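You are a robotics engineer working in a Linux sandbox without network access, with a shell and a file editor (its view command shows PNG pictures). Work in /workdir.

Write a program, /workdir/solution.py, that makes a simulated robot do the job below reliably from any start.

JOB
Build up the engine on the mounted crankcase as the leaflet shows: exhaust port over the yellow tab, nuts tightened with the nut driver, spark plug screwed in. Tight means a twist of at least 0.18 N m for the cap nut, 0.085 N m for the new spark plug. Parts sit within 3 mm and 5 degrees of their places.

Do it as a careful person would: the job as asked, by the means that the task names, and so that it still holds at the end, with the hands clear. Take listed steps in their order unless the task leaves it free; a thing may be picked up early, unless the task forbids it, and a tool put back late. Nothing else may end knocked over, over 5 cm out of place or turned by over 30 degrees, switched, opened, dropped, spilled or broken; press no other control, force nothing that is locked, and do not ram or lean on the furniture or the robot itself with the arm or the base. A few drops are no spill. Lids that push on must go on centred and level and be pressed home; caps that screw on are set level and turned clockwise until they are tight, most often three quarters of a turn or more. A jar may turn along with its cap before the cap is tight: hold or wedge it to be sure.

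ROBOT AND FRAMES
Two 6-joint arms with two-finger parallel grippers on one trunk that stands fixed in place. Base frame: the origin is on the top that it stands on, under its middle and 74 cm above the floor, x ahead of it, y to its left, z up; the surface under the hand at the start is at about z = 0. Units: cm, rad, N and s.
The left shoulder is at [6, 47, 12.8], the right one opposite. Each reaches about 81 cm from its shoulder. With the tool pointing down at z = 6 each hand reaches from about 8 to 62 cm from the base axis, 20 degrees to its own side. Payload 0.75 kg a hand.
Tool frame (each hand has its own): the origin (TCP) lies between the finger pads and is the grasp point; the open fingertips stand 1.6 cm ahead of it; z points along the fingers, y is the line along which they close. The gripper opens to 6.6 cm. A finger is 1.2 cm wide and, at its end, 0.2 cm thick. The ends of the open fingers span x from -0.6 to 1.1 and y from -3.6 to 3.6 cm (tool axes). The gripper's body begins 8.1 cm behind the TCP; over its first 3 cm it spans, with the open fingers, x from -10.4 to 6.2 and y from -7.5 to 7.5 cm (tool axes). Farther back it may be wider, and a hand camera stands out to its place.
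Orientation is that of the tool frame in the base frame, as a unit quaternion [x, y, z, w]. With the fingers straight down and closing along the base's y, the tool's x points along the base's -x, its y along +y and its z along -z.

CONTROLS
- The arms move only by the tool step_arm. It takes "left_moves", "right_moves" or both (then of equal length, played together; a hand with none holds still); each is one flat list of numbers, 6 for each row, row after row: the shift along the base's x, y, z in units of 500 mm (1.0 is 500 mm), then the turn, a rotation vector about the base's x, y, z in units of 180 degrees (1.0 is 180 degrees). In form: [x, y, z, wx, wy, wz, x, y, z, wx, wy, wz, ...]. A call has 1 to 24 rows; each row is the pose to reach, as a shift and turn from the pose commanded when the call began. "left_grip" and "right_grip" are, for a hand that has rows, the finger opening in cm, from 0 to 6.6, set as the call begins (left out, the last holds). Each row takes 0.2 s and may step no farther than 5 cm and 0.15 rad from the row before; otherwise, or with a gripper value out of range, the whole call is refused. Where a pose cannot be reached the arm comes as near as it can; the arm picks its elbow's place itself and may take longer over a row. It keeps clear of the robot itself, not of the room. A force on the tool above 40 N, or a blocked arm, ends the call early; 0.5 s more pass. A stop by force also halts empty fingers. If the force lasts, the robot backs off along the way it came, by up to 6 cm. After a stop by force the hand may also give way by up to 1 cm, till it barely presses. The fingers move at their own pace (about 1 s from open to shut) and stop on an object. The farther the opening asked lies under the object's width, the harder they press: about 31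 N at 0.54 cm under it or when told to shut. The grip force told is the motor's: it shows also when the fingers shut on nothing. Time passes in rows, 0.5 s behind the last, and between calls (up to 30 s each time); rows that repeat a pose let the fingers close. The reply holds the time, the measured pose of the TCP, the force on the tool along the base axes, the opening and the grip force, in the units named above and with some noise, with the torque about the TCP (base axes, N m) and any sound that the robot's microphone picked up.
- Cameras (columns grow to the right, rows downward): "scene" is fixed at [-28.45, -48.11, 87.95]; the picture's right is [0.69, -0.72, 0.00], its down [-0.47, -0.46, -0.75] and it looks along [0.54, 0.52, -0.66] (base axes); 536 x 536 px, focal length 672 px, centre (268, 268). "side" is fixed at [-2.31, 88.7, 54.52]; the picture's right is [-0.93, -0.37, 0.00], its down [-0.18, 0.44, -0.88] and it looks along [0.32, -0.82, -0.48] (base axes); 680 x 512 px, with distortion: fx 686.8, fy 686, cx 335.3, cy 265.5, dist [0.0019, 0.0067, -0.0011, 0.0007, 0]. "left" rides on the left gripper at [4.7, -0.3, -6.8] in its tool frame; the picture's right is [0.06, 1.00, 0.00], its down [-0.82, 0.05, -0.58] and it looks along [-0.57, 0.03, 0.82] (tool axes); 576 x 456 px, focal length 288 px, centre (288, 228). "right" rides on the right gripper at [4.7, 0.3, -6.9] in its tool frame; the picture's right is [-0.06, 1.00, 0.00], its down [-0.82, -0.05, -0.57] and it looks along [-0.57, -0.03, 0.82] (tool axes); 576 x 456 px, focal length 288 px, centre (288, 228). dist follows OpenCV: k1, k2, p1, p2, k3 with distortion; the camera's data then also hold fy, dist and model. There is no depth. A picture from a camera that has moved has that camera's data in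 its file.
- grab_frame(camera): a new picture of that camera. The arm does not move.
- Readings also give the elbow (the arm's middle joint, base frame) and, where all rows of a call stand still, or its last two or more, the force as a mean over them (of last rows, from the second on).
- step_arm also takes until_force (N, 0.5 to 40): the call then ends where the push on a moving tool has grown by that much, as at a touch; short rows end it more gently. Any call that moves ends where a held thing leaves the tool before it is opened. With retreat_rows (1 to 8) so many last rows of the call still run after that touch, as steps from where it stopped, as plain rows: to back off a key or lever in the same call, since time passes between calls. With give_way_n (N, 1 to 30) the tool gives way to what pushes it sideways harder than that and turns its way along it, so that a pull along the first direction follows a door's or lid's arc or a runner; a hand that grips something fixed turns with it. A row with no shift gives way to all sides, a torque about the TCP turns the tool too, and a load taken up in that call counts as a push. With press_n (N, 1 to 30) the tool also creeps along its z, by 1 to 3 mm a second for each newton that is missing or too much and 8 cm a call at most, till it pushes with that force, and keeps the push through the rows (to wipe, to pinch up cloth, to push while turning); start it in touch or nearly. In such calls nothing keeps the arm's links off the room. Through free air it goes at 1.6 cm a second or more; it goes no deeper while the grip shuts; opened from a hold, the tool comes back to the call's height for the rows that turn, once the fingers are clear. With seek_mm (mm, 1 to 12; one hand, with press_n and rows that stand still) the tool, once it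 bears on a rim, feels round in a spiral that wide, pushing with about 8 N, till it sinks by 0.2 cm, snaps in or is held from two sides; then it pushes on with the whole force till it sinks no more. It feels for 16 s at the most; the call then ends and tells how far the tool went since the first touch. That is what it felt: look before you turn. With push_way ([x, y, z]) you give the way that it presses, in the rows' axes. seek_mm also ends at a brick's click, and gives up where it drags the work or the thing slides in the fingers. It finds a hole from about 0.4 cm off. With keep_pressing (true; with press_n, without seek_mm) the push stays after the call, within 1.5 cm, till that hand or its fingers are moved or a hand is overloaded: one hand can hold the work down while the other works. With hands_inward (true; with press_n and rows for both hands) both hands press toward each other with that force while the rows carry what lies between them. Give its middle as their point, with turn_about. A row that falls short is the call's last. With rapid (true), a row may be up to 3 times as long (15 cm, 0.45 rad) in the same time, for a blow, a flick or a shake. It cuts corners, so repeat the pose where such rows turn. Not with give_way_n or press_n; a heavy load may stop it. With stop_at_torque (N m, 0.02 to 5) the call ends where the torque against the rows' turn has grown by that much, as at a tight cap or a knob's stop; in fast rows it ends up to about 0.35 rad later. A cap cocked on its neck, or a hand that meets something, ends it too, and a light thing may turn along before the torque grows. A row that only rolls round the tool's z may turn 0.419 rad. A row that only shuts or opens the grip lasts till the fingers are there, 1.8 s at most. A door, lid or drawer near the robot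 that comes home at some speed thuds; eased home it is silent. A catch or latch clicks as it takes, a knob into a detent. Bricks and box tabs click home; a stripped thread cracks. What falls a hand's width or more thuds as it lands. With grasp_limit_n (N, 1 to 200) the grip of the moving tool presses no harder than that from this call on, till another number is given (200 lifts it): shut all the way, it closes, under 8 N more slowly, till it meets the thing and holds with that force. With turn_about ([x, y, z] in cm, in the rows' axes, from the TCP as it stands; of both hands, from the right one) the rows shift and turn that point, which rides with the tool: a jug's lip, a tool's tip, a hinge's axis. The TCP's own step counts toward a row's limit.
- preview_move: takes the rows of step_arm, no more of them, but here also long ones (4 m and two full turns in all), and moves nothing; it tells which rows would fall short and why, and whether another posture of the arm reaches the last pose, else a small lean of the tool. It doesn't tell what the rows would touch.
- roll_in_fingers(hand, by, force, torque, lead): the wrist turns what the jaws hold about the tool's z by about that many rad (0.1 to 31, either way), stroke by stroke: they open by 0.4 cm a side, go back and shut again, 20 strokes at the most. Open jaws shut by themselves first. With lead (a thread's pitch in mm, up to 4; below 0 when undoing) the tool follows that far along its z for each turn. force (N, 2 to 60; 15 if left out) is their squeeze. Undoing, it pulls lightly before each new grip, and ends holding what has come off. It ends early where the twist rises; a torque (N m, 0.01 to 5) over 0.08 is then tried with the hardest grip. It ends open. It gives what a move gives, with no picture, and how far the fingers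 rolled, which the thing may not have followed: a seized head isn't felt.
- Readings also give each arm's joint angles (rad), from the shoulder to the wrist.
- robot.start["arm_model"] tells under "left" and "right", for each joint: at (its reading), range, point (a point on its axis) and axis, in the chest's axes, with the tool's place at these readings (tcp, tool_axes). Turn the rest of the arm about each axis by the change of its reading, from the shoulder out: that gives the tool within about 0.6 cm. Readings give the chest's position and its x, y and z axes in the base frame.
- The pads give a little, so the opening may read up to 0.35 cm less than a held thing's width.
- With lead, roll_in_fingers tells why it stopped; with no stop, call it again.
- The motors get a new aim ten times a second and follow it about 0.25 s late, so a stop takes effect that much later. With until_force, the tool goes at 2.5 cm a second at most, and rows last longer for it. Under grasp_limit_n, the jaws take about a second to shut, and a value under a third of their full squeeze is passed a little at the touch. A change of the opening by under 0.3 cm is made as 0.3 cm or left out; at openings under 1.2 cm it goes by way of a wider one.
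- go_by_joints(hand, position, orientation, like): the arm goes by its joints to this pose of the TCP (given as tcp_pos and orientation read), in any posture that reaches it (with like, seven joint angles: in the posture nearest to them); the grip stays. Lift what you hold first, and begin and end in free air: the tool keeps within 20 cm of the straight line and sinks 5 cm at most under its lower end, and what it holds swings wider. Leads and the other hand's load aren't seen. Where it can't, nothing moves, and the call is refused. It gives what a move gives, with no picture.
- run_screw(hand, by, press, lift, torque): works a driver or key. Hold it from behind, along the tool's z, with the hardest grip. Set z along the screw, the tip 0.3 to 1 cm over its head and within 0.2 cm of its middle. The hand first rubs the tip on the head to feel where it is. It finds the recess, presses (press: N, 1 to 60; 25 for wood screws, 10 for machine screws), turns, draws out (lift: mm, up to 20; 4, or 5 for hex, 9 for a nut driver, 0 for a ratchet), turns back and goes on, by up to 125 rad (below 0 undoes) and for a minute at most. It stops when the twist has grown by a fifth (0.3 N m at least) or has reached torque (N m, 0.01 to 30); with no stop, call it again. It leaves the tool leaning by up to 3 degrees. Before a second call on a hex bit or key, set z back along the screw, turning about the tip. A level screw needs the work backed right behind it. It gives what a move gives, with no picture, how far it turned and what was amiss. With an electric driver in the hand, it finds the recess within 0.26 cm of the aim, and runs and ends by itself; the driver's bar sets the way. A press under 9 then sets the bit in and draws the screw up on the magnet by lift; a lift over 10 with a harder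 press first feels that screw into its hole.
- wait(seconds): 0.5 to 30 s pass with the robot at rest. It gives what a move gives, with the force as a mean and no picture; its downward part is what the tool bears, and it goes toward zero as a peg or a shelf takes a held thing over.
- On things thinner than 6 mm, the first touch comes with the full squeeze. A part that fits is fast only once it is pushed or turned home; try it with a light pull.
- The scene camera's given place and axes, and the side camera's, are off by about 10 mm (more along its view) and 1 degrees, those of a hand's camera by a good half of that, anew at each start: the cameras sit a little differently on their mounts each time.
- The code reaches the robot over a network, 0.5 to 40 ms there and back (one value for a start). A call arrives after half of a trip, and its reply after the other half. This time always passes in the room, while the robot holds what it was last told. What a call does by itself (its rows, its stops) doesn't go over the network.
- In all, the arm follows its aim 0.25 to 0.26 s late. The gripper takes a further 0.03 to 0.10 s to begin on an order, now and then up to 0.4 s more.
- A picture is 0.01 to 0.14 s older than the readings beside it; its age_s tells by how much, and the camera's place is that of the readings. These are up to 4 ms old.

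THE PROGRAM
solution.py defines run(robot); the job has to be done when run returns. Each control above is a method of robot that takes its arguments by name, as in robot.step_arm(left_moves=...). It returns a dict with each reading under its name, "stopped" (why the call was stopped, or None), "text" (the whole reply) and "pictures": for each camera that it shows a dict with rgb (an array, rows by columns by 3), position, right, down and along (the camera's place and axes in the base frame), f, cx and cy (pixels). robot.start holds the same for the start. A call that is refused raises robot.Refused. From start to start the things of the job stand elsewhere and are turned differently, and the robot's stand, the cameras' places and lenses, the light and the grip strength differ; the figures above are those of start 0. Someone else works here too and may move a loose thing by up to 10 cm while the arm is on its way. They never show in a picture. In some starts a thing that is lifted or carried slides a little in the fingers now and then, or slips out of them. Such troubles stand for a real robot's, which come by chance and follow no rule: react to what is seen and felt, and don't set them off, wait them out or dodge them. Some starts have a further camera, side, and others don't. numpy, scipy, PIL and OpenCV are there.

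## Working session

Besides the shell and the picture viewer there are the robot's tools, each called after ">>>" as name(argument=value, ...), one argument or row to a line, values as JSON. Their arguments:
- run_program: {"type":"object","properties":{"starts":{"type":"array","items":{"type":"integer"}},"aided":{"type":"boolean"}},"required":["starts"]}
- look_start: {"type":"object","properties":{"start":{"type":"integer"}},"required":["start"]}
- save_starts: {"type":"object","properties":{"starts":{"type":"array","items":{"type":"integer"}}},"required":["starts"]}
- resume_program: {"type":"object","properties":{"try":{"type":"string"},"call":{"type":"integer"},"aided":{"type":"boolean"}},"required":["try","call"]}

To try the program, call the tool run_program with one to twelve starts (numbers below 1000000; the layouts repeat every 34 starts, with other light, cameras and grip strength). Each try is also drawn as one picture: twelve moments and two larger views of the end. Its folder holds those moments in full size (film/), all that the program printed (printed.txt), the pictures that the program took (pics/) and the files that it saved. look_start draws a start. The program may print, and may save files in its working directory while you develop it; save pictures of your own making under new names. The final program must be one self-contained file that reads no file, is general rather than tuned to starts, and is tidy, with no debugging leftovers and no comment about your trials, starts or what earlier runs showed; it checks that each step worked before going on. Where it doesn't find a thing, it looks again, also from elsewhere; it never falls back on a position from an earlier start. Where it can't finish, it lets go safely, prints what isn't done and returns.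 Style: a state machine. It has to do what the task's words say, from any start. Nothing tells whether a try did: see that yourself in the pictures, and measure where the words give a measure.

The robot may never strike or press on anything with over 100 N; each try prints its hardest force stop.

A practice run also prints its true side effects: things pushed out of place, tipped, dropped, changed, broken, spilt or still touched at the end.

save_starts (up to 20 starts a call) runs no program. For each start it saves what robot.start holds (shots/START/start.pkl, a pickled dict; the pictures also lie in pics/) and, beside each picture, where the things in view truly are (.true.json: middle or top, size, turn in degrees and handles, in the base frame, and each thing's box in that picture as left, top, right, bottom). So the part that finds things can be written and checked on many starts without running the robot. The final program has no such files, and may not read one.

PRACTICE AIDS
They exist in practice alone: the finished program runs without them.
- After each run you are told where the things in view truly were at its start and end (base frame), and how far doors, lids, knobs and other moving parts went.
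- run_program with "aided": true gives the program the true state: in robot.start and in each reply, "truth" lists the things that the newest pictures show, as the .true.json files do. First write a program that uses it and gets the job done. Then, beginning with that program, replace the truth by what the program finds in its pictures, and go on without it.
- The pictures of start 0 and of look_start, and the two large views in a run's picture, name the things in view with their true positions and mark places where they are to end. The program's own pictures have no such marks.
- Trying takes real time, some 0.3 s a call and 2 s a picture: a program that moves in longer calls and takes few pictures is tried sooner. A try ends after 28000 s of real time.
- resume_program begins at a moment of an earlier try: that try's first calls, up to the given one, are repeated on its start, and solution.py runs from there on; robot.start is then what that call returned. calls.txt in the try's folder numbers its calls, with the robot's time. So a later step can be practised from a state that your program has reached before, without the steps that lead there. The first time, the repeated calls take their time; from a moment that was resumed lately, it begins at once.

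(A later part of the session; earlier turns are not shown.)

```bash
cd /workdir; for s in 0 9 10 16 17 18 20 22 26; do echo "=== $s"; grep "XDROP\|snagged\|TROUBLE\|confirm\|leaning\|truth\|advance" runs/033_start$s/log.txt | awk '/XDROP/{on=1} /truth/{t=$0; next} on&&/snagged/{print "      " t} on{print} /advance/{on=0}' | cut -c1-118 | grep -v leaning | head -42; done | head -330
```

```text
=== 0
[93 203s] XDROP base gasket [31.9   8.22 19.47] 16.378 1.435
[96 208s] TROUBLE the base gasket slipped out
      [104 223s]    truth [31.7, 8.4, 17.6] [17.6, 17.7] yaw 17.0 tilt 0 mine [32.22  6.86 17.67]
[104 223s] snagged 0.992 1.0 [31.93  8.3  17.61] 0.015 2
[108 238s] confirm base gasket 0.947 446.823 tint 1.0 [ 0. -0. -0.] [-0.01  0.01 -0.  ]
[110 242s] confirm base gasket 0.966 227.902 tint 1.0 [-0.   -0.01  0.  ] [ 0.4  -0.64  0.09]
[135 272s] confirm base gasket 0.654 154.402 tint 0.785 [0.02 0.04 0.03] [-1.31  0.08  0.28]
[135 272s] == advance fit the base gasket
[152 295s] XDROP barrel [29.47  5.87 19.51] -17.659 2.991
[155 300s] TROUBLE the barrel slipped out
      [172 329s]    truth [29.2, 5.0, 14.0] [9.2, 18.7] yaw -75.0 tilt 33 mine [32.22  6.85 20.3 ]
[172 329s] snagged 0.567 0.2 [30.06  4.74 14.13] 36.028 4
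[177 354s] confirm barrel 0.985 461.043 tint 0.216 [ 0. -0.  0.] [-0.   -0.05 -0.01]
[193 388s] confirm barrel 0.931 217.744 tint 0.717 [-0.03 -0.02 -0.01] [-0.32  0.35 -0.05]
[228 433s] confirm barrel 0.896 419.132 tint 0.568 [ 0. -0. -0.] [-0.05 -0.04  0.  ]
[231 438s] == advance fit the barrel
[246 460s] XDROP head gasket [32.64  8.06 19.64] -21.776 1.236
[249 466s] TROUBLE the head gasket slipped out
      [257 480s]    truth [32.5, 8.3, 17.6] [17.6, 17.7] yaw -112.0 tilt 0 mine [32.21  6.83 17.67]
[257 480s] snagged 0.969 1.0 [32.67  8.13 17.64] 0.018 2
[261 494s] confirm head gasket 0.981 454.979 tint 1.0 [-0.  0.  0.] [-0.01 -0.01 -0.  ]
[263 498s] confirm head gasket 0.991 230.0 tint 1.0 [-0.04 -0.   -0.  ] [ 0.1  -0.25 -0.15]
[284 522s] confirm head gasket 0.848 196.822 tint 1.0 [ 0.05 -0.04  0.07] [-0.62  0.2  -0.45]
[284 522s] == advance fit the head gasket
[302 550s] XDROP head [34.07  7.16 19.31] 1.538 1.981
[305 556s] TROUBLE the head slipped out
      [321 585s]    truth [32.6, 7.1, 18.3] [15.5, 21.1] yaw 0.0 tilt 35 mine [32.2   6.83 18.91]
[321 585s] snagged 0.405 0.0 [32.27  6.9  16.76] 1.875 5
[326 626s] confirm head 0.403 215.389 tint 0.0 [-0.03 -0.01 -0.02] [-0.34  0.07  0.61]
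[344 660s] confirm head 0.078 38.93 tint 0.0 [-0.49 -0.1   0.01] [0.05 0.05 4.83]
[386 750s] confirm head 0.34 176.162 tint 0.0 [ 0.55 -0.05 -0.09] [ 0.42 -0.02  1.59]
[386 750s] TROUBLE the head is nowhere to be seen
[397 772s] confirm head 0.319 176.457 tint 0.0 [ 0.01 -0.3  -0.16] [-0.18 -0.76 -1.39]
      [411 800s]    truth [32.6, 7.2, 18.3] [15.5, 21.1] yaw 0.0 tilt 35 mine [32.2   6.83 18.91]
[411 800s] snagged 0.409 0.0 [32.29  6.87 16.67] 3.618 5
[417 841s] confirm head 0.503 264.518 tint 0.0 [-0.    0.   -0.01] [-0.1   0.07  0.05]
[419 846s] confirm head 0.474 127.535 tint 0.0 [ 0.15 -0.07 -0.05] [ 0.61 -0.6  -2.46]
[419 846s] TROUBLE the head is not where it was
[427 857s] confirm head 0.524 269.18 tint 0.0 [ 0.   -0.01 -0.01] [-0.26 -0.01  0.1 ]
[429 861s] confirm head 0.526 141.061 tint 0.0 [ 0.18 -0.07 -0.01] [-0.19 -1.41 -0.76]
[437 872s] TROUBLE the left arm was stopped on its way
[462 915s] confirm head 0.274 122.863 tint 0.0 [-0.3   0.17  0.05] [ 0.18 -0.02  7.27]
=== 9
[126 248s] XDROP barrel [28.81  2.73 19.31] 19.842 1.631
[129 253s] TROUBLE the barrel slipped out
      [151 288s]    truth [29.2, 4.3, 14.6] [10.2, 18.9] yaw -104.0 tilt 26 mine [27.6   1.94 20.3 ]
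[151 288s] snagged 0.479 0.194 [30.23  4.41 12.98] 10.367 5
[157 320s] confirm barrel 0.35 163.833 tint -0.075 [-0.04 -0.41  0.12] [-0.19 -0.08 -0.62]
[176 356s] confirm barrel 0.101 70.503 tint 0.031 [ 0.42 -0.01  0.04] [-0.03 -0.03 -2.18]
[183 369s] confirm barrel 0.114 53.512 tint 0.57 [-0.54 -0.02  0.02] [-0.02 -0.03  0.7 ]
[226 461s] confirm barrel 0.345 281.228 tint 0.146 [ 0.11  0.17 -0.13] [-0.05 -0.74  0.74]
[233 476s] confirm barrel 0.211 98.754 tint 0.69 [-0.55  0.06 -0.02] [-0.04 -0.   -0.92]
[233 476s] TROUBLE the barrel is nowhere to be seen
[243 492s] confirm barrel 0.221 103.239 tint 0.237 [-0.47  0.11  0.02] [-0.12 -0.    1.95]
      [262 525s]    truth [29.4, 4.4, 14.6] [10.4, 18.8] yaw -112.0 tilt 24 mine [27.6   1.94 20.3 ]
[262 525s] snagged 0.474 0.196 [30.27  4.1  12.95] 9.567 5
[268 557s] confirm barrel 0.345 161.551 tint -0.096 [-0.05 -0.05 -0.03] [0.08 0.16 3.04]
[282 584s] TROUBLE the left arm was stopped on its way
[290 595s] confirm barrel 0.136 162.374 tint 0.17 [-0.49 -0.11 -0.04] [0.15 0.05 0.1 ]
      [310 630s]    truth [29.1, 3.9, 14.6] [10.0, 19.1] yaw -87.0 tilt 28 mine [27.6   1.94 20.3 ]
[310 630s] snagged 0.487 0.254 [30.11  4.   13.09] 11.786 5
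[316 664s] confirm barrel 0.328 153.489 tint 0.164 [-0.    0.36 -0.14] [ 0.07  0.25 -0.76]
[335 700s] confirm barrel 0.084 39.097 tint 0.825 [-0.6  -0.07  0.05] [ 0.03  0.01 -0.41]
[341 712s] confirm barrel 0.153 172.222 tint 0.0 [-0.11  0.47 -0.02] [0.14 0.2  2.17]
[383 809s] confirm barrel 0.323 262.444 tint 0.329 [ 0.51  0.05 -0.04] [-0.01 -0.08  1.8 ]
[389 824s] confirm barrel 0.257 119.748 tint 0.686 [-0.32 -0.22  0.05] [0.04 0.09 0.01]
[389 824s] TROUBLE the barrel is nowhere to be seen
[399 842s] confirm barrel 0.124 148.978 tint 0.178 [-0.49 -0.19 -0.01] [-0.11  0.18  0.26]
      [418 876s]    truth [29.1, 3.9, 14.6] [10.0, 19.1] yaw -88.0 tilt 28 mine [27.6   1.94 20.3 ]
[418 876s] snagged 0.484 0.311 [30.2   3.9  13.05] 11.148 5
[424 911s] confirm barrel 0.312 145.357 tint 0.051 [-0.02 -0.34 -0.01] [-0.05  0.06 -0.35]
[444 948s] confirm barrel 0.089 41.553 tint 0.748 [-0.59 -0.04  0.04] [0.03 0.01 1.29]
[450 960s] confirm barrel 0.168 190.644 tint 0.0 [-0.42  0.    0.02] [ 0.17  0.15 -0.98]
[493 1058s] confirm barrel 0.352 285.488 tint 0.146 [ 0.11  0.22 -0.12] [-0.01 -0.66  1.33]
[499 1072s] confirm barrel 0.205 95.79 tint 0.679 [-0.42 -0.02 -0.  ] [-0.03  0.07 -0.07]
[499 1072s] TROUBLE the barrel is nowhere to be seen
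[509 1090s] confirm barrel 0.13 155.723 tint 0.181 [-0.53 -0.21 -0.02] [-0.07  0.34  1.45]
      [528 1123s]    truth [29.2, 4.2, 14.5] [10.1, 19.0] yaw -102.0 tilt 27 mine [27.6   1.94 20.3 ]
[528 1123s] snagged 0.465 0.734 [30.04  4.17 13.11] 12.066 5
[534 1155s] confirm barrel 0.326 152.613 tint 0.695 [-0.01 -0.17  0.06] [-0.18 -0.22  0.17]
[554 1192s] confirm barrel 0.093 43.325 tint 1.0 [-0.13  0.51 -0.  ] [-0.02 -0.02  0.77]
[561 1206s] confirm barrel 0.135 112.739 tint -0.135 [0.12 0.31 0.04] [-0.03 -0.06 -0.26]
[604 1302s] confirm barrel 0.348 283.155 tint 0.147 [ 0.03  0.06 -0.12] [ 0.04 -0.5   0.52]
[610 1317s] confirm barrel 0.256 120.014 tint 0.681 [-0.51  0.07  0.03] [-0.02 -0.   -0.06]
[610 1317s] TROUBLE the barrel is nowhere to be seen
=== 10
[163 296s] XDROP head gasket [30.47 -8.79 19.18] -29.578 1.673
[166 301s] TROUBLE the head gasket slipped out
      [176 324s]    truth [29.8, -10.6, 13.9] [10.3, 17.5] yaw -80.0 tilt 66 mine [31.83 -8.24 17.67]
[176 324s] snagged 0.846 0.288 [31.82 -8.24 15.4 ] 1.423 2
[180 338s] confirm head gasket 0.783 363.387 tint 0.301 [0. 0. 0.] [-0.02  0.05  0.  ]
[200 374s] confirm head gasket 0.081 37.622 tint -0.191 [0.06 0.26 0.02] [ 0.01  0.03 -4.43]
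[241 452s] confirm head gasket 0.307 142.433 tint 0.597 [ 0.13 -0.02  0.06] [ 0.08 -0.02 -0.2 ]
[241 452s] TROUBLE the head gasket is nowhere to be seen
[248 464s] confirm head gasket 0.74 343.151 tint 0.299 [-0.  0.  0.] [-0.02  0.   -0.01]
      [253 475s]    truth [29.8, -10.6, 13.9] [10.3, 17.5] yaw -80.0 tilt 66 mine [31.83 -8.24 17.67]
[253 475s] snagged 0.545 1.0 [ 29.55 -10.46  15.2 ] 68.278 2
[257 487s] confirm head gasket 0.444 205.83 tint 0.914 [0.01 0.02 0.  ] [ 0.15 -0.05  0.24]
[259 490s] confirm head gasket 0.466 69.858 tint 0.0 [-0.02  0.02 -0.  ] [ 0.42 -0.31 -1.09]
[259 490s] TROUBLE the head gasket is not where it was
[265 496s] confirm head gasket 0.454 210.563 tint 0.938 [ 0.02 -0.11 -0.15] [ 0.03  0.07 -0.02]
[267 501s] confirm head gasket 0.451 104.748 tint 0.997 [ 0.02  0.1  -0.  ] [-0.31  0.25  0.27]
[271 509s] TROUBLE the right hand met something on its way down
[279 521s] confirm head gasket 0.444 206.034 tint 0.951 [ 0.    0.   -0.01] [-0.04  0.03 -0.01]
[281 524s] confirm head gasket 0.451 104.613 tint 0.918 [-0.06 -0.14 -0.03] [ 1.2   0.6  -0.65]
[308 572s] TROUBLE the right arm was stopped on its way
      [319 593s]    truth [33.3, -6.5, 15.4] [15.4, 15.5] yaw 176.0 tilt 0 mine [31.83 -8.24 17.67]
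[319 593s] snagged 0.558 1.0 [33.04 -6.86 15.95] 0.053 2
[323 608s] confirm head gasket 0.971 450.543 tint 1.0 [-0. -0. -0.] [ 0.01  0.02 -0.  ]
[325 613s] confirm head gasket 0.987 229.0 tint 1.0 [ 0.01 -0.01  0.05] [-0.14  0.28 -0.08]
[353 647s] confirm head gasket 0.829 192.27 tint 1.0 [0.03 0.08 0.01] [-0.64 -0.28  0.08]
[353 647s] == advance fit the head gasket
[376 686s] XDROP head [29.99 -7.39 19.64] -13.504 2.184
[379 691s] TROUBLE the head slipped out
      [393 718s]    truth [31.8, -7.3, 18.4] [14.6, 22.2] yaw -167.0 tilt 55 mine [31.82 -8.25 18.91]
[393 718s] snagged 0.36 0.0 [31.99 -8.27 16.73] 0.991 4
[397 744s] confirm head 0.413 205.821 tint 0.0 [-0.23  0.13 -0.06] [ 0.19 -0.09  0.04]
[415 781s] confirm head 0.174 92.0 tint 0.0 [-0.79  0.06 -0.01] [-0.12 -0.02  0.3 ]
[459 873s] confirm head 0.271 138.552 tint 0.0 [-0.47  0.02  0.04] [-0.05 -0.02  6.45]
[459 873s] TROUBLE the head is nowhere to be seen
[470 892s] confirm head 0.16 88.098 tint 0.0 [-0.52 -0.25 -0.09] [ 0.24 -0.03  0.71]
      [482 920s]    truth [31.8, -7.3, 18.4] [14.6, 22.2] yaw -167.0 tilt 55 mine [31.82 -8.25 18.91]
[482 920s] snagged 0.371 0.0 [ 34.25 -10.45  18.15] 34.182 4
[488 953s] confirm head 0.383 217.663 tint 0.0 [0.07 0.33 0.12] [ 0.06 -0.09 -0.25]
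[508 993s] confirm head 0.2 106.591 tint 0.0 [ 0.03 -0.34 -0.14] [0.06 0.05 0.3 ]
[551 1086s] confirm head 0.343 172.313 tint 0.0 [0.05 0.03 0.02] [ 0.05 -0.09 -0.05]
[551 1086s] TROUBLE the head is nowhere to be seen
[562 1106s] confirm head 0.161 88.694 tint 0.0 [-0.48 -0.33 -0.06] [ 0.09 -0.01  0.82]
=== 16
[94 199s] XDROP base gasket [22.97 -2.28 19.71] -24.288 1.139
[97 204s] TROUBLE the base gasket slipped out
      [114 244s]    truth [24.7, 0.0, 10.2] [7.3, 13.2] yaw -74.0 tilt 53 mine [22.13 -3.07 17.67]
[114 244s] snagged 0.442 0.902 [24.46 -0.83 11.45] 51.206 4
[121 268s] confirm base gasket 0.354 167.105 tint 0.778 [ 0.03  0.02 -0.11] [ 0.17  0.18 -0.97]
[141 308s] confirm base gasket 0.751 354.66 tint -0.004 [0. 0. 0.] [-0.01  0.   -0.  ]
[190 399s] confirm base gasket 0.756 356.774 tint -0.005 [-0.  0.  0.] [ 0.   -0.02  0.  ]
[190 399s] TROUBLE the base gasket is nowhere to be seen
[200 414s] confirm base gasket 0.583 275.322 tint -0.005 [-0.  0. -0.] [ 0.04  0.06 -0.  ]
      [215 455s]    truth [24.7, 0.0, 10.2] [7.3, 13.2] yaw -74.0 tilt 53 mine [22.13 -3.07 17.67]
[215 455s] snagged 0.436 0.916 [24.46 -0.77 11.51] 50.367 4
[222 479s] confirm base gasket 0.371 174.999 tint 0.425 [-0.   -0.01  0.01] [-0.03  0.17 -0.13]
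[228 498s] confirm base gasket 0.311 73.341 tint 0.273 [-0.01 -0.02 -0.  ] [-0.14 -0.65 -0.28]
[228 498s] TROUBLE the base gasket is not where it was
[238 516s] confirm base gasket 0.374 176.37 tint 0.403 [ 0.01  0.02 -0.02] [0.18 0.12 2.67]
[243 526s] confirm base gasket 0.365 86.054 tint 0.331 [ 0.24 -0.22 -0.01] [ 0.49 -0.06  5.73]
[243 526s] TROUBLE the base gasket is not where it was
[251 536s] confirm base gasket 0.432 203.957 tint 0.383 [ 0.01 -0.    0.01] [-0.13  0.    0.09]
[256 550s] confirm base gasket 0.345 81.459 tint 0.231 [-0.18  0.3  -0.  ] [ 0.35  0.34 -1.  ]
[256 550s] TROUBLE the base gasket is not where it was
[265 566s] confirm base gasket 0.331 154.876 tint 0.382 [-0.21  0.29 -0.04] [-0.    0.15 -1.38]
      [281 609s]    truth [24.7, 0.0, 10.2] [7.3, 13.2] yaw -74.0 tilt 53 mine [22.13 -3.07 17.67]
[281 609s] snagged 0.482 0.896 [24.55 -0.35 10.83] 49.896 4
[288 635s] confirm base gasket 0.921 434.636 tint 1.0 [-0. -0. -0.] [-0.   -0.01  0.01]
[294 653s] confirm base gasket 0.77 181.702 tint 1.0 [-0.02  0.02  0.01] [ 0.31 -0.14 -0.31]
[322 696s] confirm base gasket 0.628 148.136 tint 0.728 [ 0.02 -0.02  0.1 ] [-0.64 -0.22 -1.08]
[322 696s] == advance fit the base gasket
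[344 733s] XDROP barrel [22.54 -1.83 19.33] 29.871 1.358
[347 738s] TROUBLE the barrel slipped out
      [369 777s]    truth [24.1, -0.8, 14.6] [10.1, 19.1] yaw -91.0 tilt 27 mine [22.12 -3.07 20.3 ]
[369 777s] snagged 0.462 0.222 [24.83 -0.79 13.1 ] 8.604 6
[374 805s] confirm barrel 0.366 170.356 tint 0.221 [-0.07  0.06 -0.19] [-0.03  0.55 -1.09]
[394 846s] confirm barrel 0.059 27.656 tint 1.0 [-0.18  0.62 -0.01] [-0.03 -0.    1.27]
[400 857s] confirm barrel 0.265 329.211 tint 0.047 [-0.01  0.62  0.12] [-1.41  0.52  0.86]
[442 952s] confirm barrel 0.293 224.719 tint 0.0 [ 0.42 -0.1  -0.07] [-0.01  0.01 -0.29]
[449 968s] confirm barrel 0.251 117.526 tint 0.723 [ 0.14 -0.56  0.04] [-0.1   0.03  0.79]
[449 968s] TROUBLE the barrel is nowhere to be seen
[458 984s] confirm barrel 0.337 149.145 tint 0.456 [ 0.04 -0.31 -0.  ] [ 0.17 -0.05 -3.35]
      [479 1024s]    truth [24.1, -1.0, 14.6] [10.0, 19.1] yaw -90.0 tilt 28 mine [22.12 -3.07 20.3 ]
[479 1024s] snagged 0.732 0.17 [24.71 -1.19 14.33] 29.114 6
[484 1055s] confirm barrel 0.949 433.825 tint 0.336 [ 0. -0. -0.] [-0.04 -0.03  0.02]
[499 1092s] confirm barrel 0.853 199.706 tint 0.116 [-0.    0.02 -0.03] [ 0.28 -0.28  0.04]
=== 17
[153 314s] XDROP barrel [30.28 -8.82 19.22] 11.559 1.963
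[156 319s] TROUBLE the barrel slipped out
      [172 350s]    truth [29.2, -10.0, 14.0] [9.2, 18.7] yaw -75.0 tilt 32 mine [31.88 -7.85 20.3 ]
[172 350s] snagged 0.555 0.247 [29.77 -9.91 14.13] 36.927 4
[176 369s] confirm barrel 0.964 451.33 tint 0.269 [-0. -0. -0.] [-0.03  0.04  0.01]
[190 392s] confirm barrel 0.892 208.649 tint 0.0 [-0.04  0.02 -0.01] [0.27 0.06 0.1 ]
[219 431s] confirm barrel 0.886 414.458 tint 0.395 [ 0.  0. -0.] [ 0.02 -0.01  0.  ]
[223 438s] == advance fit the barrel
[239 464s] XDROP head gasket [32.62 -8.58 19.72] -19.939 1.082
[242 468s] TROUBLE the head gasket slipped out
      [252 492s]    truth [34.3, -10.4, 14.1] [10.2, 18.0] yaw -118.0 tilt 68 mine [31.87 -7.85 17.67]
[252 492s] snagged 0.844 1.0 [ 34.19 -10.21  14.11] 66.928 2
[257 507s] confirm head gasket 0.947 439.376 tint 1.0 [0. 0. 0.] [-0.02  0.02  0.01]
[259 511s] confirm head gasket 0.953 221.134 tint 1.0 [ 0.01 -0.04 -0.01] [-0.07  0.13 -0.09]
[281 541s] confirm head gasket 0.895 207.585 tint 1.0 [ 0.02 -0.05  0.07] [-0.02  0.87 -0.66]
[281 541s] == advance fit the head gasket
[298 570s] XDROP head [29.6  -6.3  18.79] -28.713 2.88
[301 577s] TROUBLE the head slipped out
      [316 606s]    truth [-6.0, 37.0, 3.5] [-0.1, 7.1] yaw -34.0 tilt 44 mine [31.87 -7.86 18.91]
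[316 606s] snagged 0.451 0.0 [31.88 -7.89 16.84] 0.444 5
[320 643s] confirm head 0.699 366.311 tint 0.0 [-0.   -0.   -0.01] [-0.09 -0.06 -0.01]
[322 647s] confirm head 0.619 166.565 tint 0.0 [ 0.01  0.06 -0.02] [ 0.11 -0.52  0.25]
[342 668s] confirm head 0.491 130.24 tint 0.0 [-0.01  0.06 -0.35] [1.73 0.36 0.01]
[346 674s] confirm head 0.698 348.782 tint 0.0 [-0. -0. -0.] [-0.07 -0.14  0.02]
[350 684s] confirm head 0.693 186.411 tint 0.0 [-0.04 -0.1  -0.04] [ 0.53 -0.28  0.57]
[369 713s] TROUBLE the head can't be put in its place as it is held
[443 799s] TROUBLE the head does not go into its place
[458 815s] TROUBLE the right hand met something on its way down
[473 835s] TROUBLE the right hand met something on its way down
[486 848s] TROUBLE the right hand met something on its way down
=== 18
[166 302s] XDROP head gasket [32.36 -1.33 19.03] 5.625 1.673
[169 307s] TROUBLE the head gasket slipped out
      [179 330s]    truth [34.2, -0.4, 14.1] [11.0, 17.1] yaw 68.0 tilt 66 mine [32.   -3.02 17.67]
[179 330s] snagged 0.887 0.144 [31.96 -3.05 15.45] 0.438 2
[183 345s] confirm head gasket 0.839 389.423 tint 0.196 [-0. -0. -0.] [-0.02  0.04  0.  ]
[200 380s] confirm head gasket 0.066 30.559 tint 0.059 [-0.29  0.34 -0.  ] [-0.    0.   -0.92]
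[241 459s] confirm head gasket 0.305 141.682 tint 0.687 [ 0.11 -0.1  -0.04] [-0.01 -0.06  0.22]
[241 459s] TROUBLE the head gasket is nowhere to be seen
[252 482s] confirm head gasket 0.199 92.151 tint 0.024 [0.24 0.28 0.16] [ 0.01  0.1  -1.41]
      [258 497s]    truth [34.2, -0.4, 14.1] [11.0, 17.1] yaw 68.0 tilt 66 mine [32.   -3.02 17.67]
[258 497s] snagged 0.863 0.146 [31.96 -3.07 15.44] 0.396 2
[262 512s] confirm head gasket 0.822 381.517 tint 0.203 [0. 0. 0.] [-0.05  0.08 -0.05]
[280 547s] confirm head gasket 0.069 31.846 tint 0.295 [-0.19  0.46 -0.02] [-0.01  0.03  1.53]
[321 628s] confirm head gasket 0.303 140.546 tint 0.69 [ 0.09 -0.08 -0.01] [ 0.02 -0.06  0.11]
[321 628s] TROUBLE the head gasket is nowhere to be seen
[331 648s] confirm head gasket 0.207 95.886 tint 0.057 [0.25 0.3  0.13] [ 0.12  0.07 -0.7 ]
      [337 661s]    truth [34.2, -0.4, 14.1] [11.0, 17.1] yaw 68.0 tilt 66 mine [32.   -3.02 17.67]
[337 661s] snagged 0.865 0.161 [31.97 -3.06 15.42] 0.763 2
[341 675s] confirm head gasket 0.84 389.607 tint 0.198 [ 0.  0. -0.] [-0.07  0.06 -0.04]
[358 708s] confirm head gasket 0.093 43.109 tint 0.386 [-0.81  0.11 -0.02] [ 0.    0.01 -1.42]
[399 789s] confirm head gasket 0.295 136.786 tint 0.718 [ 0.05 -0.06 -0.01] [-0.06 -0.12 -0.04]
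[399 789s] TROUBLE the head gasket is nowhere to be seen
[410 813s] confirm head gasket 0.177 82.001 tint 0.067 [0.17 0.36 0.13] [-0.15  0.11 -1.8 ]
      [416 827s]    truth [34.2, -0.4, 14.1] [11.0, 17.1] yaw 68.0 tilt 66 mine [32.   -3.02 17.67]
[416 827s] snagged 0.892 0.166 [31.95 -3.06 15.44] 1.42 2
[420 841s] confirm head gasket 0.822 381.625 tint 0.194 [-0.  0.  0.] [-0.07  0.07 -0.01]
[439 877s] confirm head gasket 0.075 34.758 tint 0.369 [-0.78  0.09 -0.03] [-0.01  0.03 -2.38]
[480 958s] confirm head gasket 0.305 141.647 tint 0.69 [ 0.12 -0.08 -0.05] [-0.03 -0.04  0.06]
[480 958s] TROUBLE the head gasket is nowhere to be seen
[491 981s] confirm head gasket 0.202 93.865 tint 0.059 [0.28 0.06 0.12] [ 0.06  0.3  -0.3 ]
      [497 996s]    truth [34.2, -0.4, 14.1] [11.0, 17.1] yaw 68.0 tilt 66 mine [32.   -3.02 17.67]
[497 996s] snagged 0.9 0.163 [31.95 -3.05 15.44] 0.52 2
[501 1009s] confirm head gasket 0.814 377.726 tint 0.193 [-0.01 -0.    0.  ] [-0.03 -0.1  -0.02]
[518 1043s] confirm head gasket 0.084 39.019 tint 0.308 [ 0.17  0.7  -0.01] [-0.01 -0.01  0.48]
[559 1124s] confirm head gasket 0.303 140.678 tint 0.686 [ 0.09 -0.09 -0.09] [-0.04 -0.04  0.16]
[559 1124s] TROUBLE the head gasket is nowhere to be seen
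=== 20
[87 192s] XDROP base gasket [28.52  8.62 20.02] -24.421 1.58
[90 197s] TROUBLE the base gasket slipped out
      [101 217s]    truth [30.2, 8.9, 10.2] [7.7, 12.7] yaw 118.0 tilt 53 mine [27.46  7.49 17.67]
[101 217s] snagged 0.515 0.762 [30.02  9.24  9.76] 40.14 3
[106 235s] confirm base gasket 0.859 405.671 tint 1.0 [0.04 0.01 0.03] [-0.48  0.89  0.08]
[108 238s] confirm base gasket 0.893 210.78 tint 1.0 [0.02 0.02 0.03] [-0.37  0.28  0.14]
[137 281s] confirm base gasket 0.691 162.984 tint 0.99 [ 0.05 -0.02  0.33] [ 0.3  -0.11  0.34]
[137 281s] == advance fit the base gasket
[167 334s] XDROP barrel [28.65  7.59 18.94] -27.638 1.318
[170 340s] TROUBLE the barrel slipped out
      [188 368s]    truth [26.9, 7.4, 19.4] [15.6, 23.2] yaw -111.0 tilt 17 mine [27.45  7.49 20.3 ]
[188 368s] snagged 0.395 -0.673 [27.42  7.48 12.67] 0.766 5
[190 394s] TROUBLE the left arm was stopped on its way
[193 397s] TROUBLE the left arm was stopped on its way
[196 400s] TROUBLE the left arm was stopped on its way
[203 407s] confirm barrel 0.349 163.345 tint 0.512 [-0.08  0.51  0.02] [ 0.08  0.06 -0.77]
      [220 438s]    truth [29.3, 4.8, 14.6] [10.1, 19.0] yaw 168.0 tilt 26 mine [27.45  7.49 20.3 ]
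[220 438s] snagged 0.685 0.112 [29.69  4.85 14.33] 26.988 5
[226 474s] confirm barrel 0.928 434.081 tint -0.074 [0. 0. 0.] [ 0.05 -0.04 -0.02]
[244 513s] confirm barrel 0.984 230.239 tint 0.609 [ 0.03  0.04 -0.01] [ 0.04 -0.15  0.07]
[295 595s] confirm barrel 0.88 412.022 tint 0.588 [ 0.01 -0.   -0.  ] [ 0.   -0.06  0.01]
[298 599s] == advance fit the barrel
[315 628s] XDROP head gasket [28.67  9.94 19.87] -33.02 2.707
[318 633s] TROUBLE the head gasket slipped out
      [329 655s]    truth [29.4, 9.5, 14.0] [10.8, 17.2] yaw -38.0 tilt 66 mine [27.44  7.48 17.67]
[329 655s] snagged 0.916 1.0 [29.82  9.94 14.06] 65.907 3
[333 672s] confirm head gasket 0.963 446.916 tint 1.0 [0. 0. 0.] [-0.01  0.    0.  ]
[335 674s] confirm head gasket 0.945 219.289 tint 1.0 [0.02 0.01 0.02] [-0.14  0.06 -0.05]
[362 707s] confirm head gasket 0.851 197.401 tint 1.0 [-0.03 -0.06  0.07] [ 0.26  1.49 -0.52]
[362 707s] == advance fit the head gasket
[383 737s] XDROP head [25.92  9.36 19.06] -10.561 2.482
[386 742s] TROUBLE the head slipped out
      [406 775s]    truth [24.7, 9.3, 16.8] [15.5, 18.1] yaw -180.0 tilt 1 mine [27.44  7.48 18.91]
[406 775s] snagged 0.874 0.0 [25.12  9.8  16.76] 0.72 6
[411 816s] confirm head 0.918 455.315 tint 0.0 [0. 0. 0.] [ 0.02 -0.01  0.  ]
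[413 819s] confirm head 0.91 242.907 tint 0.0 [ 0.02 -0.02  0.01] [0.03 0.05 0.1 ]
[433 840s] confirm head 0.84 219.201 tint 0.0 [-0.   -0.05  0.04] [-0.36  0.49 -0.28]
[433 840s] == advance fit the head
=== 22
[228 393s] XDROP head gasket [20.53 -3.34 18.95] 1.752 1.457
[231 398s] TROUBLE the head gasket slipped out
      [258 447s]    truth [19.7, -5.6, 14.0] [10.4, 17.5] yaw 96.0 tilt 65 mine [21.94 -2.98 17.67]
[258 447s] snagged 0.844 1.0 [19.69 -5.53 13.94] 64.316 10
[262 483s] confirm head gasket 0.899 416.979 tint 1.0 [-0.    0.01  0.02] [-0.3   0.06 -0.16]
[264 486s] confirm head gasket 0.9 129.659 tint 0.0 [0.   0.04 0.03] [ 0.16 -0.26 -0.01]
[264 486s] TROUBLE the head gasket is not where it was
[270 493s] confirm head gasket 0.925 429.286 tint 1.0 [-0. -0.  0.] [ 0.02  0.   -0.01]
[272 496s] confirm head gasket 0.851 197.535 tint 1.0 [-0.03 -0.04 -0.  ] [ 0.21 -0.07  0.25]
[302 535s] confirm head gasket 0.901 209.102 tint 1.0 [-0.02  0.04  0.16] [-1.06 -0.11 -0.64]
[302 535s] == advance fit the head gasket
[322 567s] XDROP head [20.54 -2.15 18.34] 0.726 1.698
[325 572s] TROUBLE the head slipped out
      [344 605s]    truth [21.3, -2.2, 18.4] [15.5, 21.3] yaw 102.0 tilt 30 mine [21.94 -2.99 18.91]
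[344 605s] snagged 0.418 0.0 [21.87 -2.93 16.81] 1.049 6
[348 642s] confirm head 0.401 201.131 tint 0.0 [-0.11 -0.   -0.13] [0.12 0.18 0.67]
[370 685s] confirm head 0.253 139.149 tint 0.0 [-0.46  0.07 -0.07] [-0.06 -0.04 -3.63]
[412 777s] confirm head 0.353 183.084 tint 0.0 [ 0.04 -0.34 -0.01] [-0.07  0.09 -2.85]
[412 777s] TROUBLE the head is nowhere to be seen
[423 799s] confirm head 0.192 100.459 tint 0.0 [0.4  0.05 0.22] [ 0.01 -0.04 -1.8 ]
      [441 836s]    truth [21.3, -2.2, 18.4] [15.5, 21.3] yaw 102.0 tilt 30 mine [21.94 -2.99 18.91]
[441 836s] snagged 0.401 0.0 [21.91 -2.97 16.79] 0.934 6
[445 872s] confirm head 0.534 275.392 tint 0.0 [-0.   -0.01 -0.03] [-0.11  0.34 -0.25]
[447 876s] confirm head 0.481 127.369 tint 0.0 [-0.07  0.04 -0.01] [-0.28  0.71  1.07]
[447 876s] TROUBLE the head is not where it was
[453 885s] confirm head 0.52 278.807 tint 0.0 [-0.   -0.    0.01] [-0.03  0.   -0.02]
[457 894s] confirm head 0.327 88.505 tint 0.0 [-0.27  0.    0.02] [0.14 0.22 4.88]
[457 894s] TROUBLE the head is not where it was
[464 904s] confirm head 0.503 269.349 tint 0.0 [ 0.    0.   -0.01] [-0.02  0.22 -0.04]
[466 908s] confirm head 0.412 109.282 tint 0.0 [-0.1  -0.09  0.02] [1.07 0.32 2.09]
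[466 908s] TROUBLE the head is not where it was
[472 915s] confirm head 0.488 246.726 tint 0.0 [-0.01  0.01  0.02] [ 0.26  0.23 -0.09]
[477 929s] confirm head 0.379 100.385 tint 0.0 [-0.07  0.03 -0.01] [-0.09  0.69 -0.71]
[477 929s] TROUBLE the head is not where it was
=== 26
[169 319s] XDROP head gasket [32.78 -8.45 19.7 ] -15.527 1.434
[172 324s] TROUBLE the head gasket slipped out
      [194 360s]    truth [34.4, -10.4, 13.9] [10.3, 17.5] yaw 5.0 tilt 69 mine [31.49 -7.66 17.67]
[194 360s] snagged 0.848 0.185 [31.5  -7.69 15.22] 0.626 8
[198 387s] confirm head gasket 0.835 387.347 tint 0.192 [-0. -0.  0.] [ 0.02 -0.07  0.02]
[216 423s] confirm head gasket 0.089 41.146 tint -0.094 [0.13 0.48 0.01] [-0.08  0.1   2.37]
[259 508s] confirm head gasket 0.327 151.739 tint 0.641 [ 0.08 -0.02  0.04] [ 0.04  0.06 -0.31]
[259 508s] TROUBLE the head gasket is nowhere to be seen
[266 519s] confirm head gasket 0.174 80.723 tint 0.239 [-0.71 -0.21 -0.05] [-0.05 -0.08  0.09]
      [286 556s]    truth [34.4, -10.4, 13.9] [10.3, 17.5] yaw 5.0 tilt 69 mine [31.49 -7.66 17.67]
[286 556s] snagged 0.84 0.182 [31.5  -7.7  15.21] 0.849 8
[290 586s] confirm head gasket 0.819 379.964 tint 0.199 [ 0.  0. -0.] [-0.01  0.02  0.01]
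[308 619s] confirm head gasket 0.762 353.44 tint 0.108 [0.15 0.06 0.  ] [-0.03  2.58  1.64]
[350 701s] confirm head gasket 0.331 153.533 tint 0.661 [ 0.03 -0.03 -0.11] [-0.07  0.01 -0.09]
[350 701s] TROUBLE the head gasket is nowhere to be seen
```

```bash
cd /workdir; ls; wc -l src/*; cat build.py; cat src/k_cell.py
```

```text
__pycache__
build.py
dev
mont.py
pics
runs
shots
solution.py
src
start0
view
   117 src/a_geometry.py
   252 src/b_arm.py
   130 src/c_view.py
   158 src/d_calibrate.py
   129 src/e_outline.py
   159 src/f_things.py
    77 src/g_find.py
   122 src/h_plan.py
   234 src/i_scene.py
   163 src/j_plan.py
   269 src/k_cell.py
   338 src/l_hands.py
   201 src/m_job.py
  2349 total
import glob,sys,re,ast
def source(): return ''.join(open(f).read() for f in sorted(glob.glob('/workdir/src/[a-z]_*.py')))
def clean():
    out=''.join(l for l in source().splitlines(True) if not l.lstrip().startswith('trace('))
    ast.parse(out); assert 'trace' not in out
    return out
def traced():
    """one file with the logging harness in it"""
    h=open('/workdir/dev/harness.py').read().replace("sys.path[:0]=['/workdir','/workdir/dev']\n","").replace('import build,types','import types').replace('build.source()','SRC')
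    y=open('/workdir/dev/y1.py').read().replace('from harness import *\n','')
    return 'SRC=%r\n'%source()+h+y
if __name__=='__main__':
    open('/workdir/dev/eng.py','w').write(source())
    if 'final' in sys.argv: open('/workdir/solution.py','w').write(clean())
    if 'traced' in sys.argv: open('/workdir/solution.py','w').write(traced())


# ----------------------------------------------------------------------------- moving about and looking

# Poses of the left hand that together show its half of the table: x, y, z, yaw, pitch and lean.
SURVEY = [(37, 44, 30, 90, -5, 0), (29, 17, 30, 80, 25, 0), (17, 22, 30, 40, 25, 0), (28, 33, 30, -30, -5, -15),
          (30, 36, 30, -90, 25, 15), (16, 13, 30, 160, -5, 0), (38, 16, 30, 180, 25, 15), (35, 25, 30, 180, 25, 0)]
ANY_PITCH, ANY_TURN = (15, 0, 28, -12, -25), (0, 20, -20, 45, -45, 90, -90, 135, -135, 180)


class Hold:
    """A thing in a hand: its pose in the tool's frame, and the tool's axes that were level and upright when it was taken."""

    def __init__(self, arm, thing):
        self.arm, self.thing, self.width, self.origin = arm, thing, arm.width, thing.pose
        self.pose = arm.tool.inv() @ thing.pose
        self.pose.p[1] -= self.pose(thing.centre)[1]
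        up = unit(arm.tool.R[2] * (1, 0, 1))
        self.axes, self.pads = np.c_[np.cross(Y, up), Y, up], self.pose(thing.grip.height * Z)

    @property
    def grasp(self):
        return Grasp(self.pose.inv(), self.width, 0)

    @property
    def where(self):
        return self.arm.tool @ self.pose

    def tool_for(self, seat, height):
        """The hand's pose that has the thing at a height over a seat."""
        return seat.raised(height) @ self.pose.inv()

    def guesses(self, lost):
        """Poses that the thing may have slid or swung to in the fingers; if it is lost, it may have slid all the way."""
        thing, pose, (along, _, up) = self.thing, self.pose, self.axes.T
        guesses = [pose.moved(shift * along) for shift in (0.2, -0.2)] + [pose @ upright(0 * Z, SIXTH / 2)] * (thing.turns == 6)
        if not thing.small:
            room = 2 * thing.centre[2] - pose.local(self.pads)[2]
            guesses += [pose.moved(-drop * up) for drop in np.arange(-1.2, room if lost else min(room, 1.3), 0.3)]
        angles = np.outer(np.arange(8, 41 if thing.small else 65, 8), (DEG, -DEG)).ravel()
        return guesses + [Pose(self.pads, turn(angle * Y)) @ Pose(-self.pads) @ pose for angle in angles]

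    def measure(self, view, enough):
        """Fits the thing's pose to a view of this hand's camera. Unless enough of its outline is found, it may have slid far."""
        thing = self.thing
        trace("   held at", self.pose.p) if not setattr(self, "before", self.pose) and False else None

        def fit_from(guess, reaches=(6, 4, 2.5, 2) if thing.small else (16, 12, 8, 6, 4, 2.5, 2)):
            return fit_outline([view], thing.shape, view.tool @ guess, thing.grip.play, reaches, view.tool.R @ self.axes)

        for _ in range(3):
            near = max(fit_from(self.pose, (4, 2.5, 2)), fit_from(self.pose), key=lambda fit: fit.merit)
            guesses = self.guesses(near.share < 0.45) if thing.small or near.share < enough else []
            far = max(map(fit_from, guesses), key=lambda fit: fit.merit, default=near)
            best = far if far.merit > (1.15 if thing.small else 1.06) * near.merit else near
            if best.share > 0.3:
                self.pose = view.tool.inv() @ best.pose
            if best is near or thing.small or not 0.3 < best.share < 0.6:
                break
        trace("in hand", self.before.to(self.pose)[:3], self.before.to(self.pose)[3:] / DEG, best.share, best.count, self.arm.width)
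        return best


class Lookout:
    """Moves the hands among the things, and finds the things with the hands' cameras."""

    def __init__(self, robot):
        self.arms = [Arm(robot, "left"), Arm(robot, "right")]
        self.scene, self.hold = Scene(), None
        self.views, self.finger_views = [], []
        self.engine_error = {}

    def other(self, arm):
        return self.arms[arm.side == "left"]

    def park(self, arm):
        goal = Pose((30, -50 * arm.sign, 32), pointing_down(0))
        if norm(arm.tool.p - goal.p) > 5:
            self.travel(arm, goal)

    def travel(self, arm, goal, grip=None):
        """Takes a hand, with what it holds, to a pose on a clear way."""
        if goal.p[1] * arm.sign > -32:
            self.park(self.other(arm))
        carried = [self.hold.thing] if self.hold else []
        load = self.hold.pose(self.hold.thing.points) if self.hold and self.hold.arm is arm else None
        room = Room(self.scene.bulk(*carried) + arm_boxes(self.other(arm)))
        for margin in (2.5, 1.8, 1.2, 0.8, 0.5):
            way = route(arm, room, goal, max(arm.width, grip or 0), load, margin)
            if way:
                trace("   route", margin, len(way)) if margin < 2.5 else None
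                for q in way:
                    arm.swing(arm.tool_at(q), grip, margin / 2.5)
                return
        raise Trouble("the %s arm has no clear way" % arm.side)

    def sweep(self, shift=0.0):
        """Views of the whole table from high above, by one hand after the other."""
        views = []
        for arm in self.arms:
            self.park(arm)
        for arm in self.arms:
            mirror = -arm.sign
            for k, (x, y, z, yaw, pitch, lean) in enumerate(SURVEY):
                tilt = pointing_down(mirror * (yaw + 4 * shift) * DEG, pitch * DEG, mirror * lean * DEG)
                arm.swing(Pose((x, mirror * (y + shift), z), tilt), OPEN)
                views.append(arm.look())
                if k == 0 and len(self.finger_views) < 2:
                    arm.set_grip(2.0)
                    self.finger_views.append(arm.look())
                    arm.set_grip(OPEN)
            arm.swing(Pose((30, 50 * mirror, 32), pointing_down(0)))
        return views

    def viewpoint(self, arm, point, yaw, distance, pitches=ANY_PITCH, turns=ANY_TURN):
        """A clear pose from which the arm's camera sees the point, with the hand as near to the yaw as may be."""
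        room = Room(self.scene.bulk())
        for farther, aside, pitch in itertools.product((0, 4, 9), turns, pitches):
            R, eye = pointing_down(yaw + aside * DEG, pitch * DEG), arm.camera_on_tool()
            tool = Pose(point - R @ eye((distance + farther) * unit(vec(0, -0.3, 1))), R)
            sight = np.linspace(point, tool(eye.p), 24)
            inside = room.distance(sight) < 0
            if strain(arm, tool) < 0.5 and room.clearance(arm, tool, OPEN) > 1.5 and not inside[np.argmin(inside):].any():
                return tool
        return None

    def look_at(self, point, distance, asides=(0,), yaw=None, **options):
        """Views of a point by the nearer hand, turned aside from a yaw or from the way that it reaches out."""
        for arm in sorted(self.arms, key=lambda arm: norm(arm.shoulder - point)):
            ahead, views = np.arctan2(*(point - arm.shoulder)[1::-1]) if yaw is None else yaw, []
            for aside in asides:
                tool = self.viewpoint(arm, point, ahead + aside * DEG, distance, **options)
                if tool is not None:
                    self.travel(arm, tool, OPEN)
                    views.append(arm.look())
            if views:
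                return views
        return []

    def survey(self):
        """Calibrates the arms and finds the things."""
        for arm in self.arms:
            arm.anchor()
        self.views += self.sweep(len(self.views) / 8)
        for arm in self.arms:
            balance_colours(arm, [view for view in self.views + self.finger_views if view.arm is arm])
        calibrate(self.arms, self.views, self.finger_views)
        self.scene.find_all(self.views)

    def look_round(self, distance):
        """Views of the studs from all round, by both hands."""
        point, views = self.scene.crankcase.pose((0, 0, 14.5)), []
        for arm in self.arms:
            outward = np.arctan2(*(point - arm.shoulder)[1::-1])
            for aside, pitches in ((0, (-10, -25)), (60, (10, -10, -25)), (120, (25, 35)), (-60, (-10, -25)), (-120, (25, 35))):
                tool = self.viewpoint(arm, point, outward + aside * DEG, distance, pitches, np.sign(aside) * vec(0, -15, -30))
                if tool is not None:
                    self.travel(arm, tool, OPEN)
                    views.append(arm.look())
        if not views:
            raise Trouble("no hand gets a view of the studs")
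        return views

    def measure_crankcase(self):
        """Measures the crankcase closely, and notes how each arm is off there."""
        crankcase, close = self.scene.crankcase, self.look_round(15)
        calibrate(self.arms, self.views + close, self.finger_views)
        fit = fit_outline(close, crankcase.shape, crankcase.pose, vec(1, 1, 0.1, 0.002, 0.002, 0.1), (10, 8, 6, 4, 3, 2))
        trace("crank", fit.pose.p, fit.pose.yaw / DEG, fit.share, len(close))
        if fit.share < 0.35:
            raise Trouble("the studs are not to be seen")
        crankcase.pose = fit.pose
        for arm in self.arms:
            own = [view for view in close if view.arm is arm] or close
            seen = fit_outline(own, crankcase.shape, fit.pose, vec(0.2, 0.2, 0.2, 0.003, 0.003, 0.02), (3, 2, 2)).pose
            self.engine_error[arm.side] = seen @ fit.pose.inv()
            trace("crank", arm.side, fit.pose.to(seen)[:3])

    def confirm(self, thing, views, shift=0.3, rise=0.05, tilt=0.01, least=None):
        """Refits a thing near its known pose. Returns whether the views show it there."""
        guesses = [thing.pose] + [thing.pose.moved(0.7 * shift * way) for way in (X, Y, -X, -Y)]
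        reaches = (5, 3, 2) if thing.small else (10, 7, 4, 2.5, 2)
        fit = max((fit_outline(views, thing.shape, guess, vec(shift, shift, rise, tilt, tilt, 0.1), reaches) for guess in guesses),
                  key=lambda fit: fit.merit)
        tint = self.scene.tint(thing, fit.pose, views)
        trace("confirm", thing.name, fit.share, fit.count, "tint", tint, thing.pose.to(fit.pose)[:3], thing.pose.to(fit.pose)[3:] / DEG)
        off_colour = thing in self.scene.gaskets and tint < (0.18 if fit.share > 0.85 else 0.35)
        if fit.share < (least or thing.least) or fit.count < 15 or off_colour:
            return False
        thing.pose = fit.pose
        return True

    def inspect(self, thing, disturbed):
        """Looks closely at where a thing should be, and measures how it lies. Returns whether it is there."""
        point = thing.pose(thing.centre)
        if not thing.small:
            if thing.turns == 4 and 0.4 < thing.pose.tilt < 1.4:
                views = self.look_at(point, 12 + thing.radius, (-25, 25), np.arctan2(*-thing.pose.R[1::-1, 2]), pitches=(-20, 0, 15))
            else:
                views = self.look_at(point, 11 + thing.radius, (0, 90) if disturbed else (0,),
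                                     pitches=(-25, -15, -35) if thing is self.scene.driver else ANY_PITCH)
            if views and disturbed:
                thing.pose = self.scene.leaning(thing, views)
            return bool(views) and self.confirm(thing, views, 0.6, 0.1) and (thing is not self.scene.barrel or self.find_port(views))
        if any(norm((point - place)[:2]) < 0.5 for place in self.scene.dismissed):
            return False
        views = self.look_at(point, 12, (0, 90))
        if not views or point[2] > DECK:
            return bool(views) and self.confirm(thing, views, 0.2, 0.3)
        fit = self.scene.locate(thing, Chart(views, point[:2] - thing.radius - 1.2, point[:2] + thing.radius + 1.2, 0.05), 2)
        if fit is None or fit.trust < 0.3:
            return False
        for nut in self.scene.nuts:
            if nut.pose is not None and norm(nut.pose(nut.centre) - fit.pose(thing.centre)) < 1:
                nut.pose = None
        thing.pose = fit.pose
        return thing is self.scene.plug or self.tell_ends(thing, views)

    def find_port(self, views):
        """Finds the side of the barrel that has the exhaust port, by seeing it there or by not seeing it elsewhere."""
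        barrel, unseen = self.scene.barrel, []
        if barrel.pose.tilt > 1:
            barrel.pose = self.scene.toppled_barrel(views + self.look_at(barrel.pose(barrel.centre), 17, (-90, 180)))
            return True
        for pose in [barrel.pose @ spin for spin in seats_round(0 * Z, 4)]:
            if self.scene.port_shows(pose, views) is None:
                views = views + self.look_at(pose((-4.3, 0, 3.2)), 14, yaw=pose.yaw, pitches=(-15, -5, -25), turns=(0, 20, -20, 40, -40))
            shows = self.scene.port_shows(pose, views)
            if shows:
                barrel.pose = pose
                return True
            unseen += [pose] * (shows is None)
        barrel.pose = unseen[0] if unseen else barrel.pose
        return bool(unseen)

    def tell_ends(self, nut, views):
        """Finds out at which end a cap nut is open."""
        axis = nut.pose.R[:, 2]
        if abs(axis[2]) < 0.7:
            for way in (axis, -axis):
                views = views + self.look_at(nut.pose(nut.centre), 12, yaw=np.arctan2(way[1], way[0]),
                                             pitches=(-20, -10, -30), turns=(0, 20, -20, 35, -35))
        nut.pose = right_way_round(nut, views)
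        return self.confirm(nut, views, 0.15)

    def likely_poses(self, thing, last, seat):
        """Where a thing may be: on the studs if it was last near them, round its last place, or anywhere on the table."""
        if last is not None:
            if self.scene.near_studs(thing, last):
                thing.pose = seat.raised(STUD_TOP - seat.p[2])
                fit = self.scene.snagged(thing, self.look_round(19), seat)
                yield from [fit.pose] * (fit.share > 0.3)
                thing.pose = None
            near = np.r_[last(thing.centre)[:2], 0.5]
            yield from self.scene.candidates(thing, Chart(self.look_at(near, 24, (0, 100, -100)), near[:2] - 15, near[:2] + 15, 0.12))
            thing.pose = None
        yield from self.scene.candidates(thing, Chart(self.sweep(3.0), *TABLE, 0.14))

    def search(self, thing, seat):
        """Looks for a lost thing. If in vain, later looks ask for less."""
        last = thing.pose
        for pose in self.likely_poses(thing, last, seat):
            thing.pose = pose
            if self.inspect(thing, disturbed=True):
                return
            self.scene.dismissed.append(pose(thing.centre))
            thing.pose = None
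        thing.pose, thing.least, self.scene.dismissed = last, max(0.88 * thing.least, 0.33), []
        raise Trouble("the %s is nowhere to be seen" % thing.name)
```

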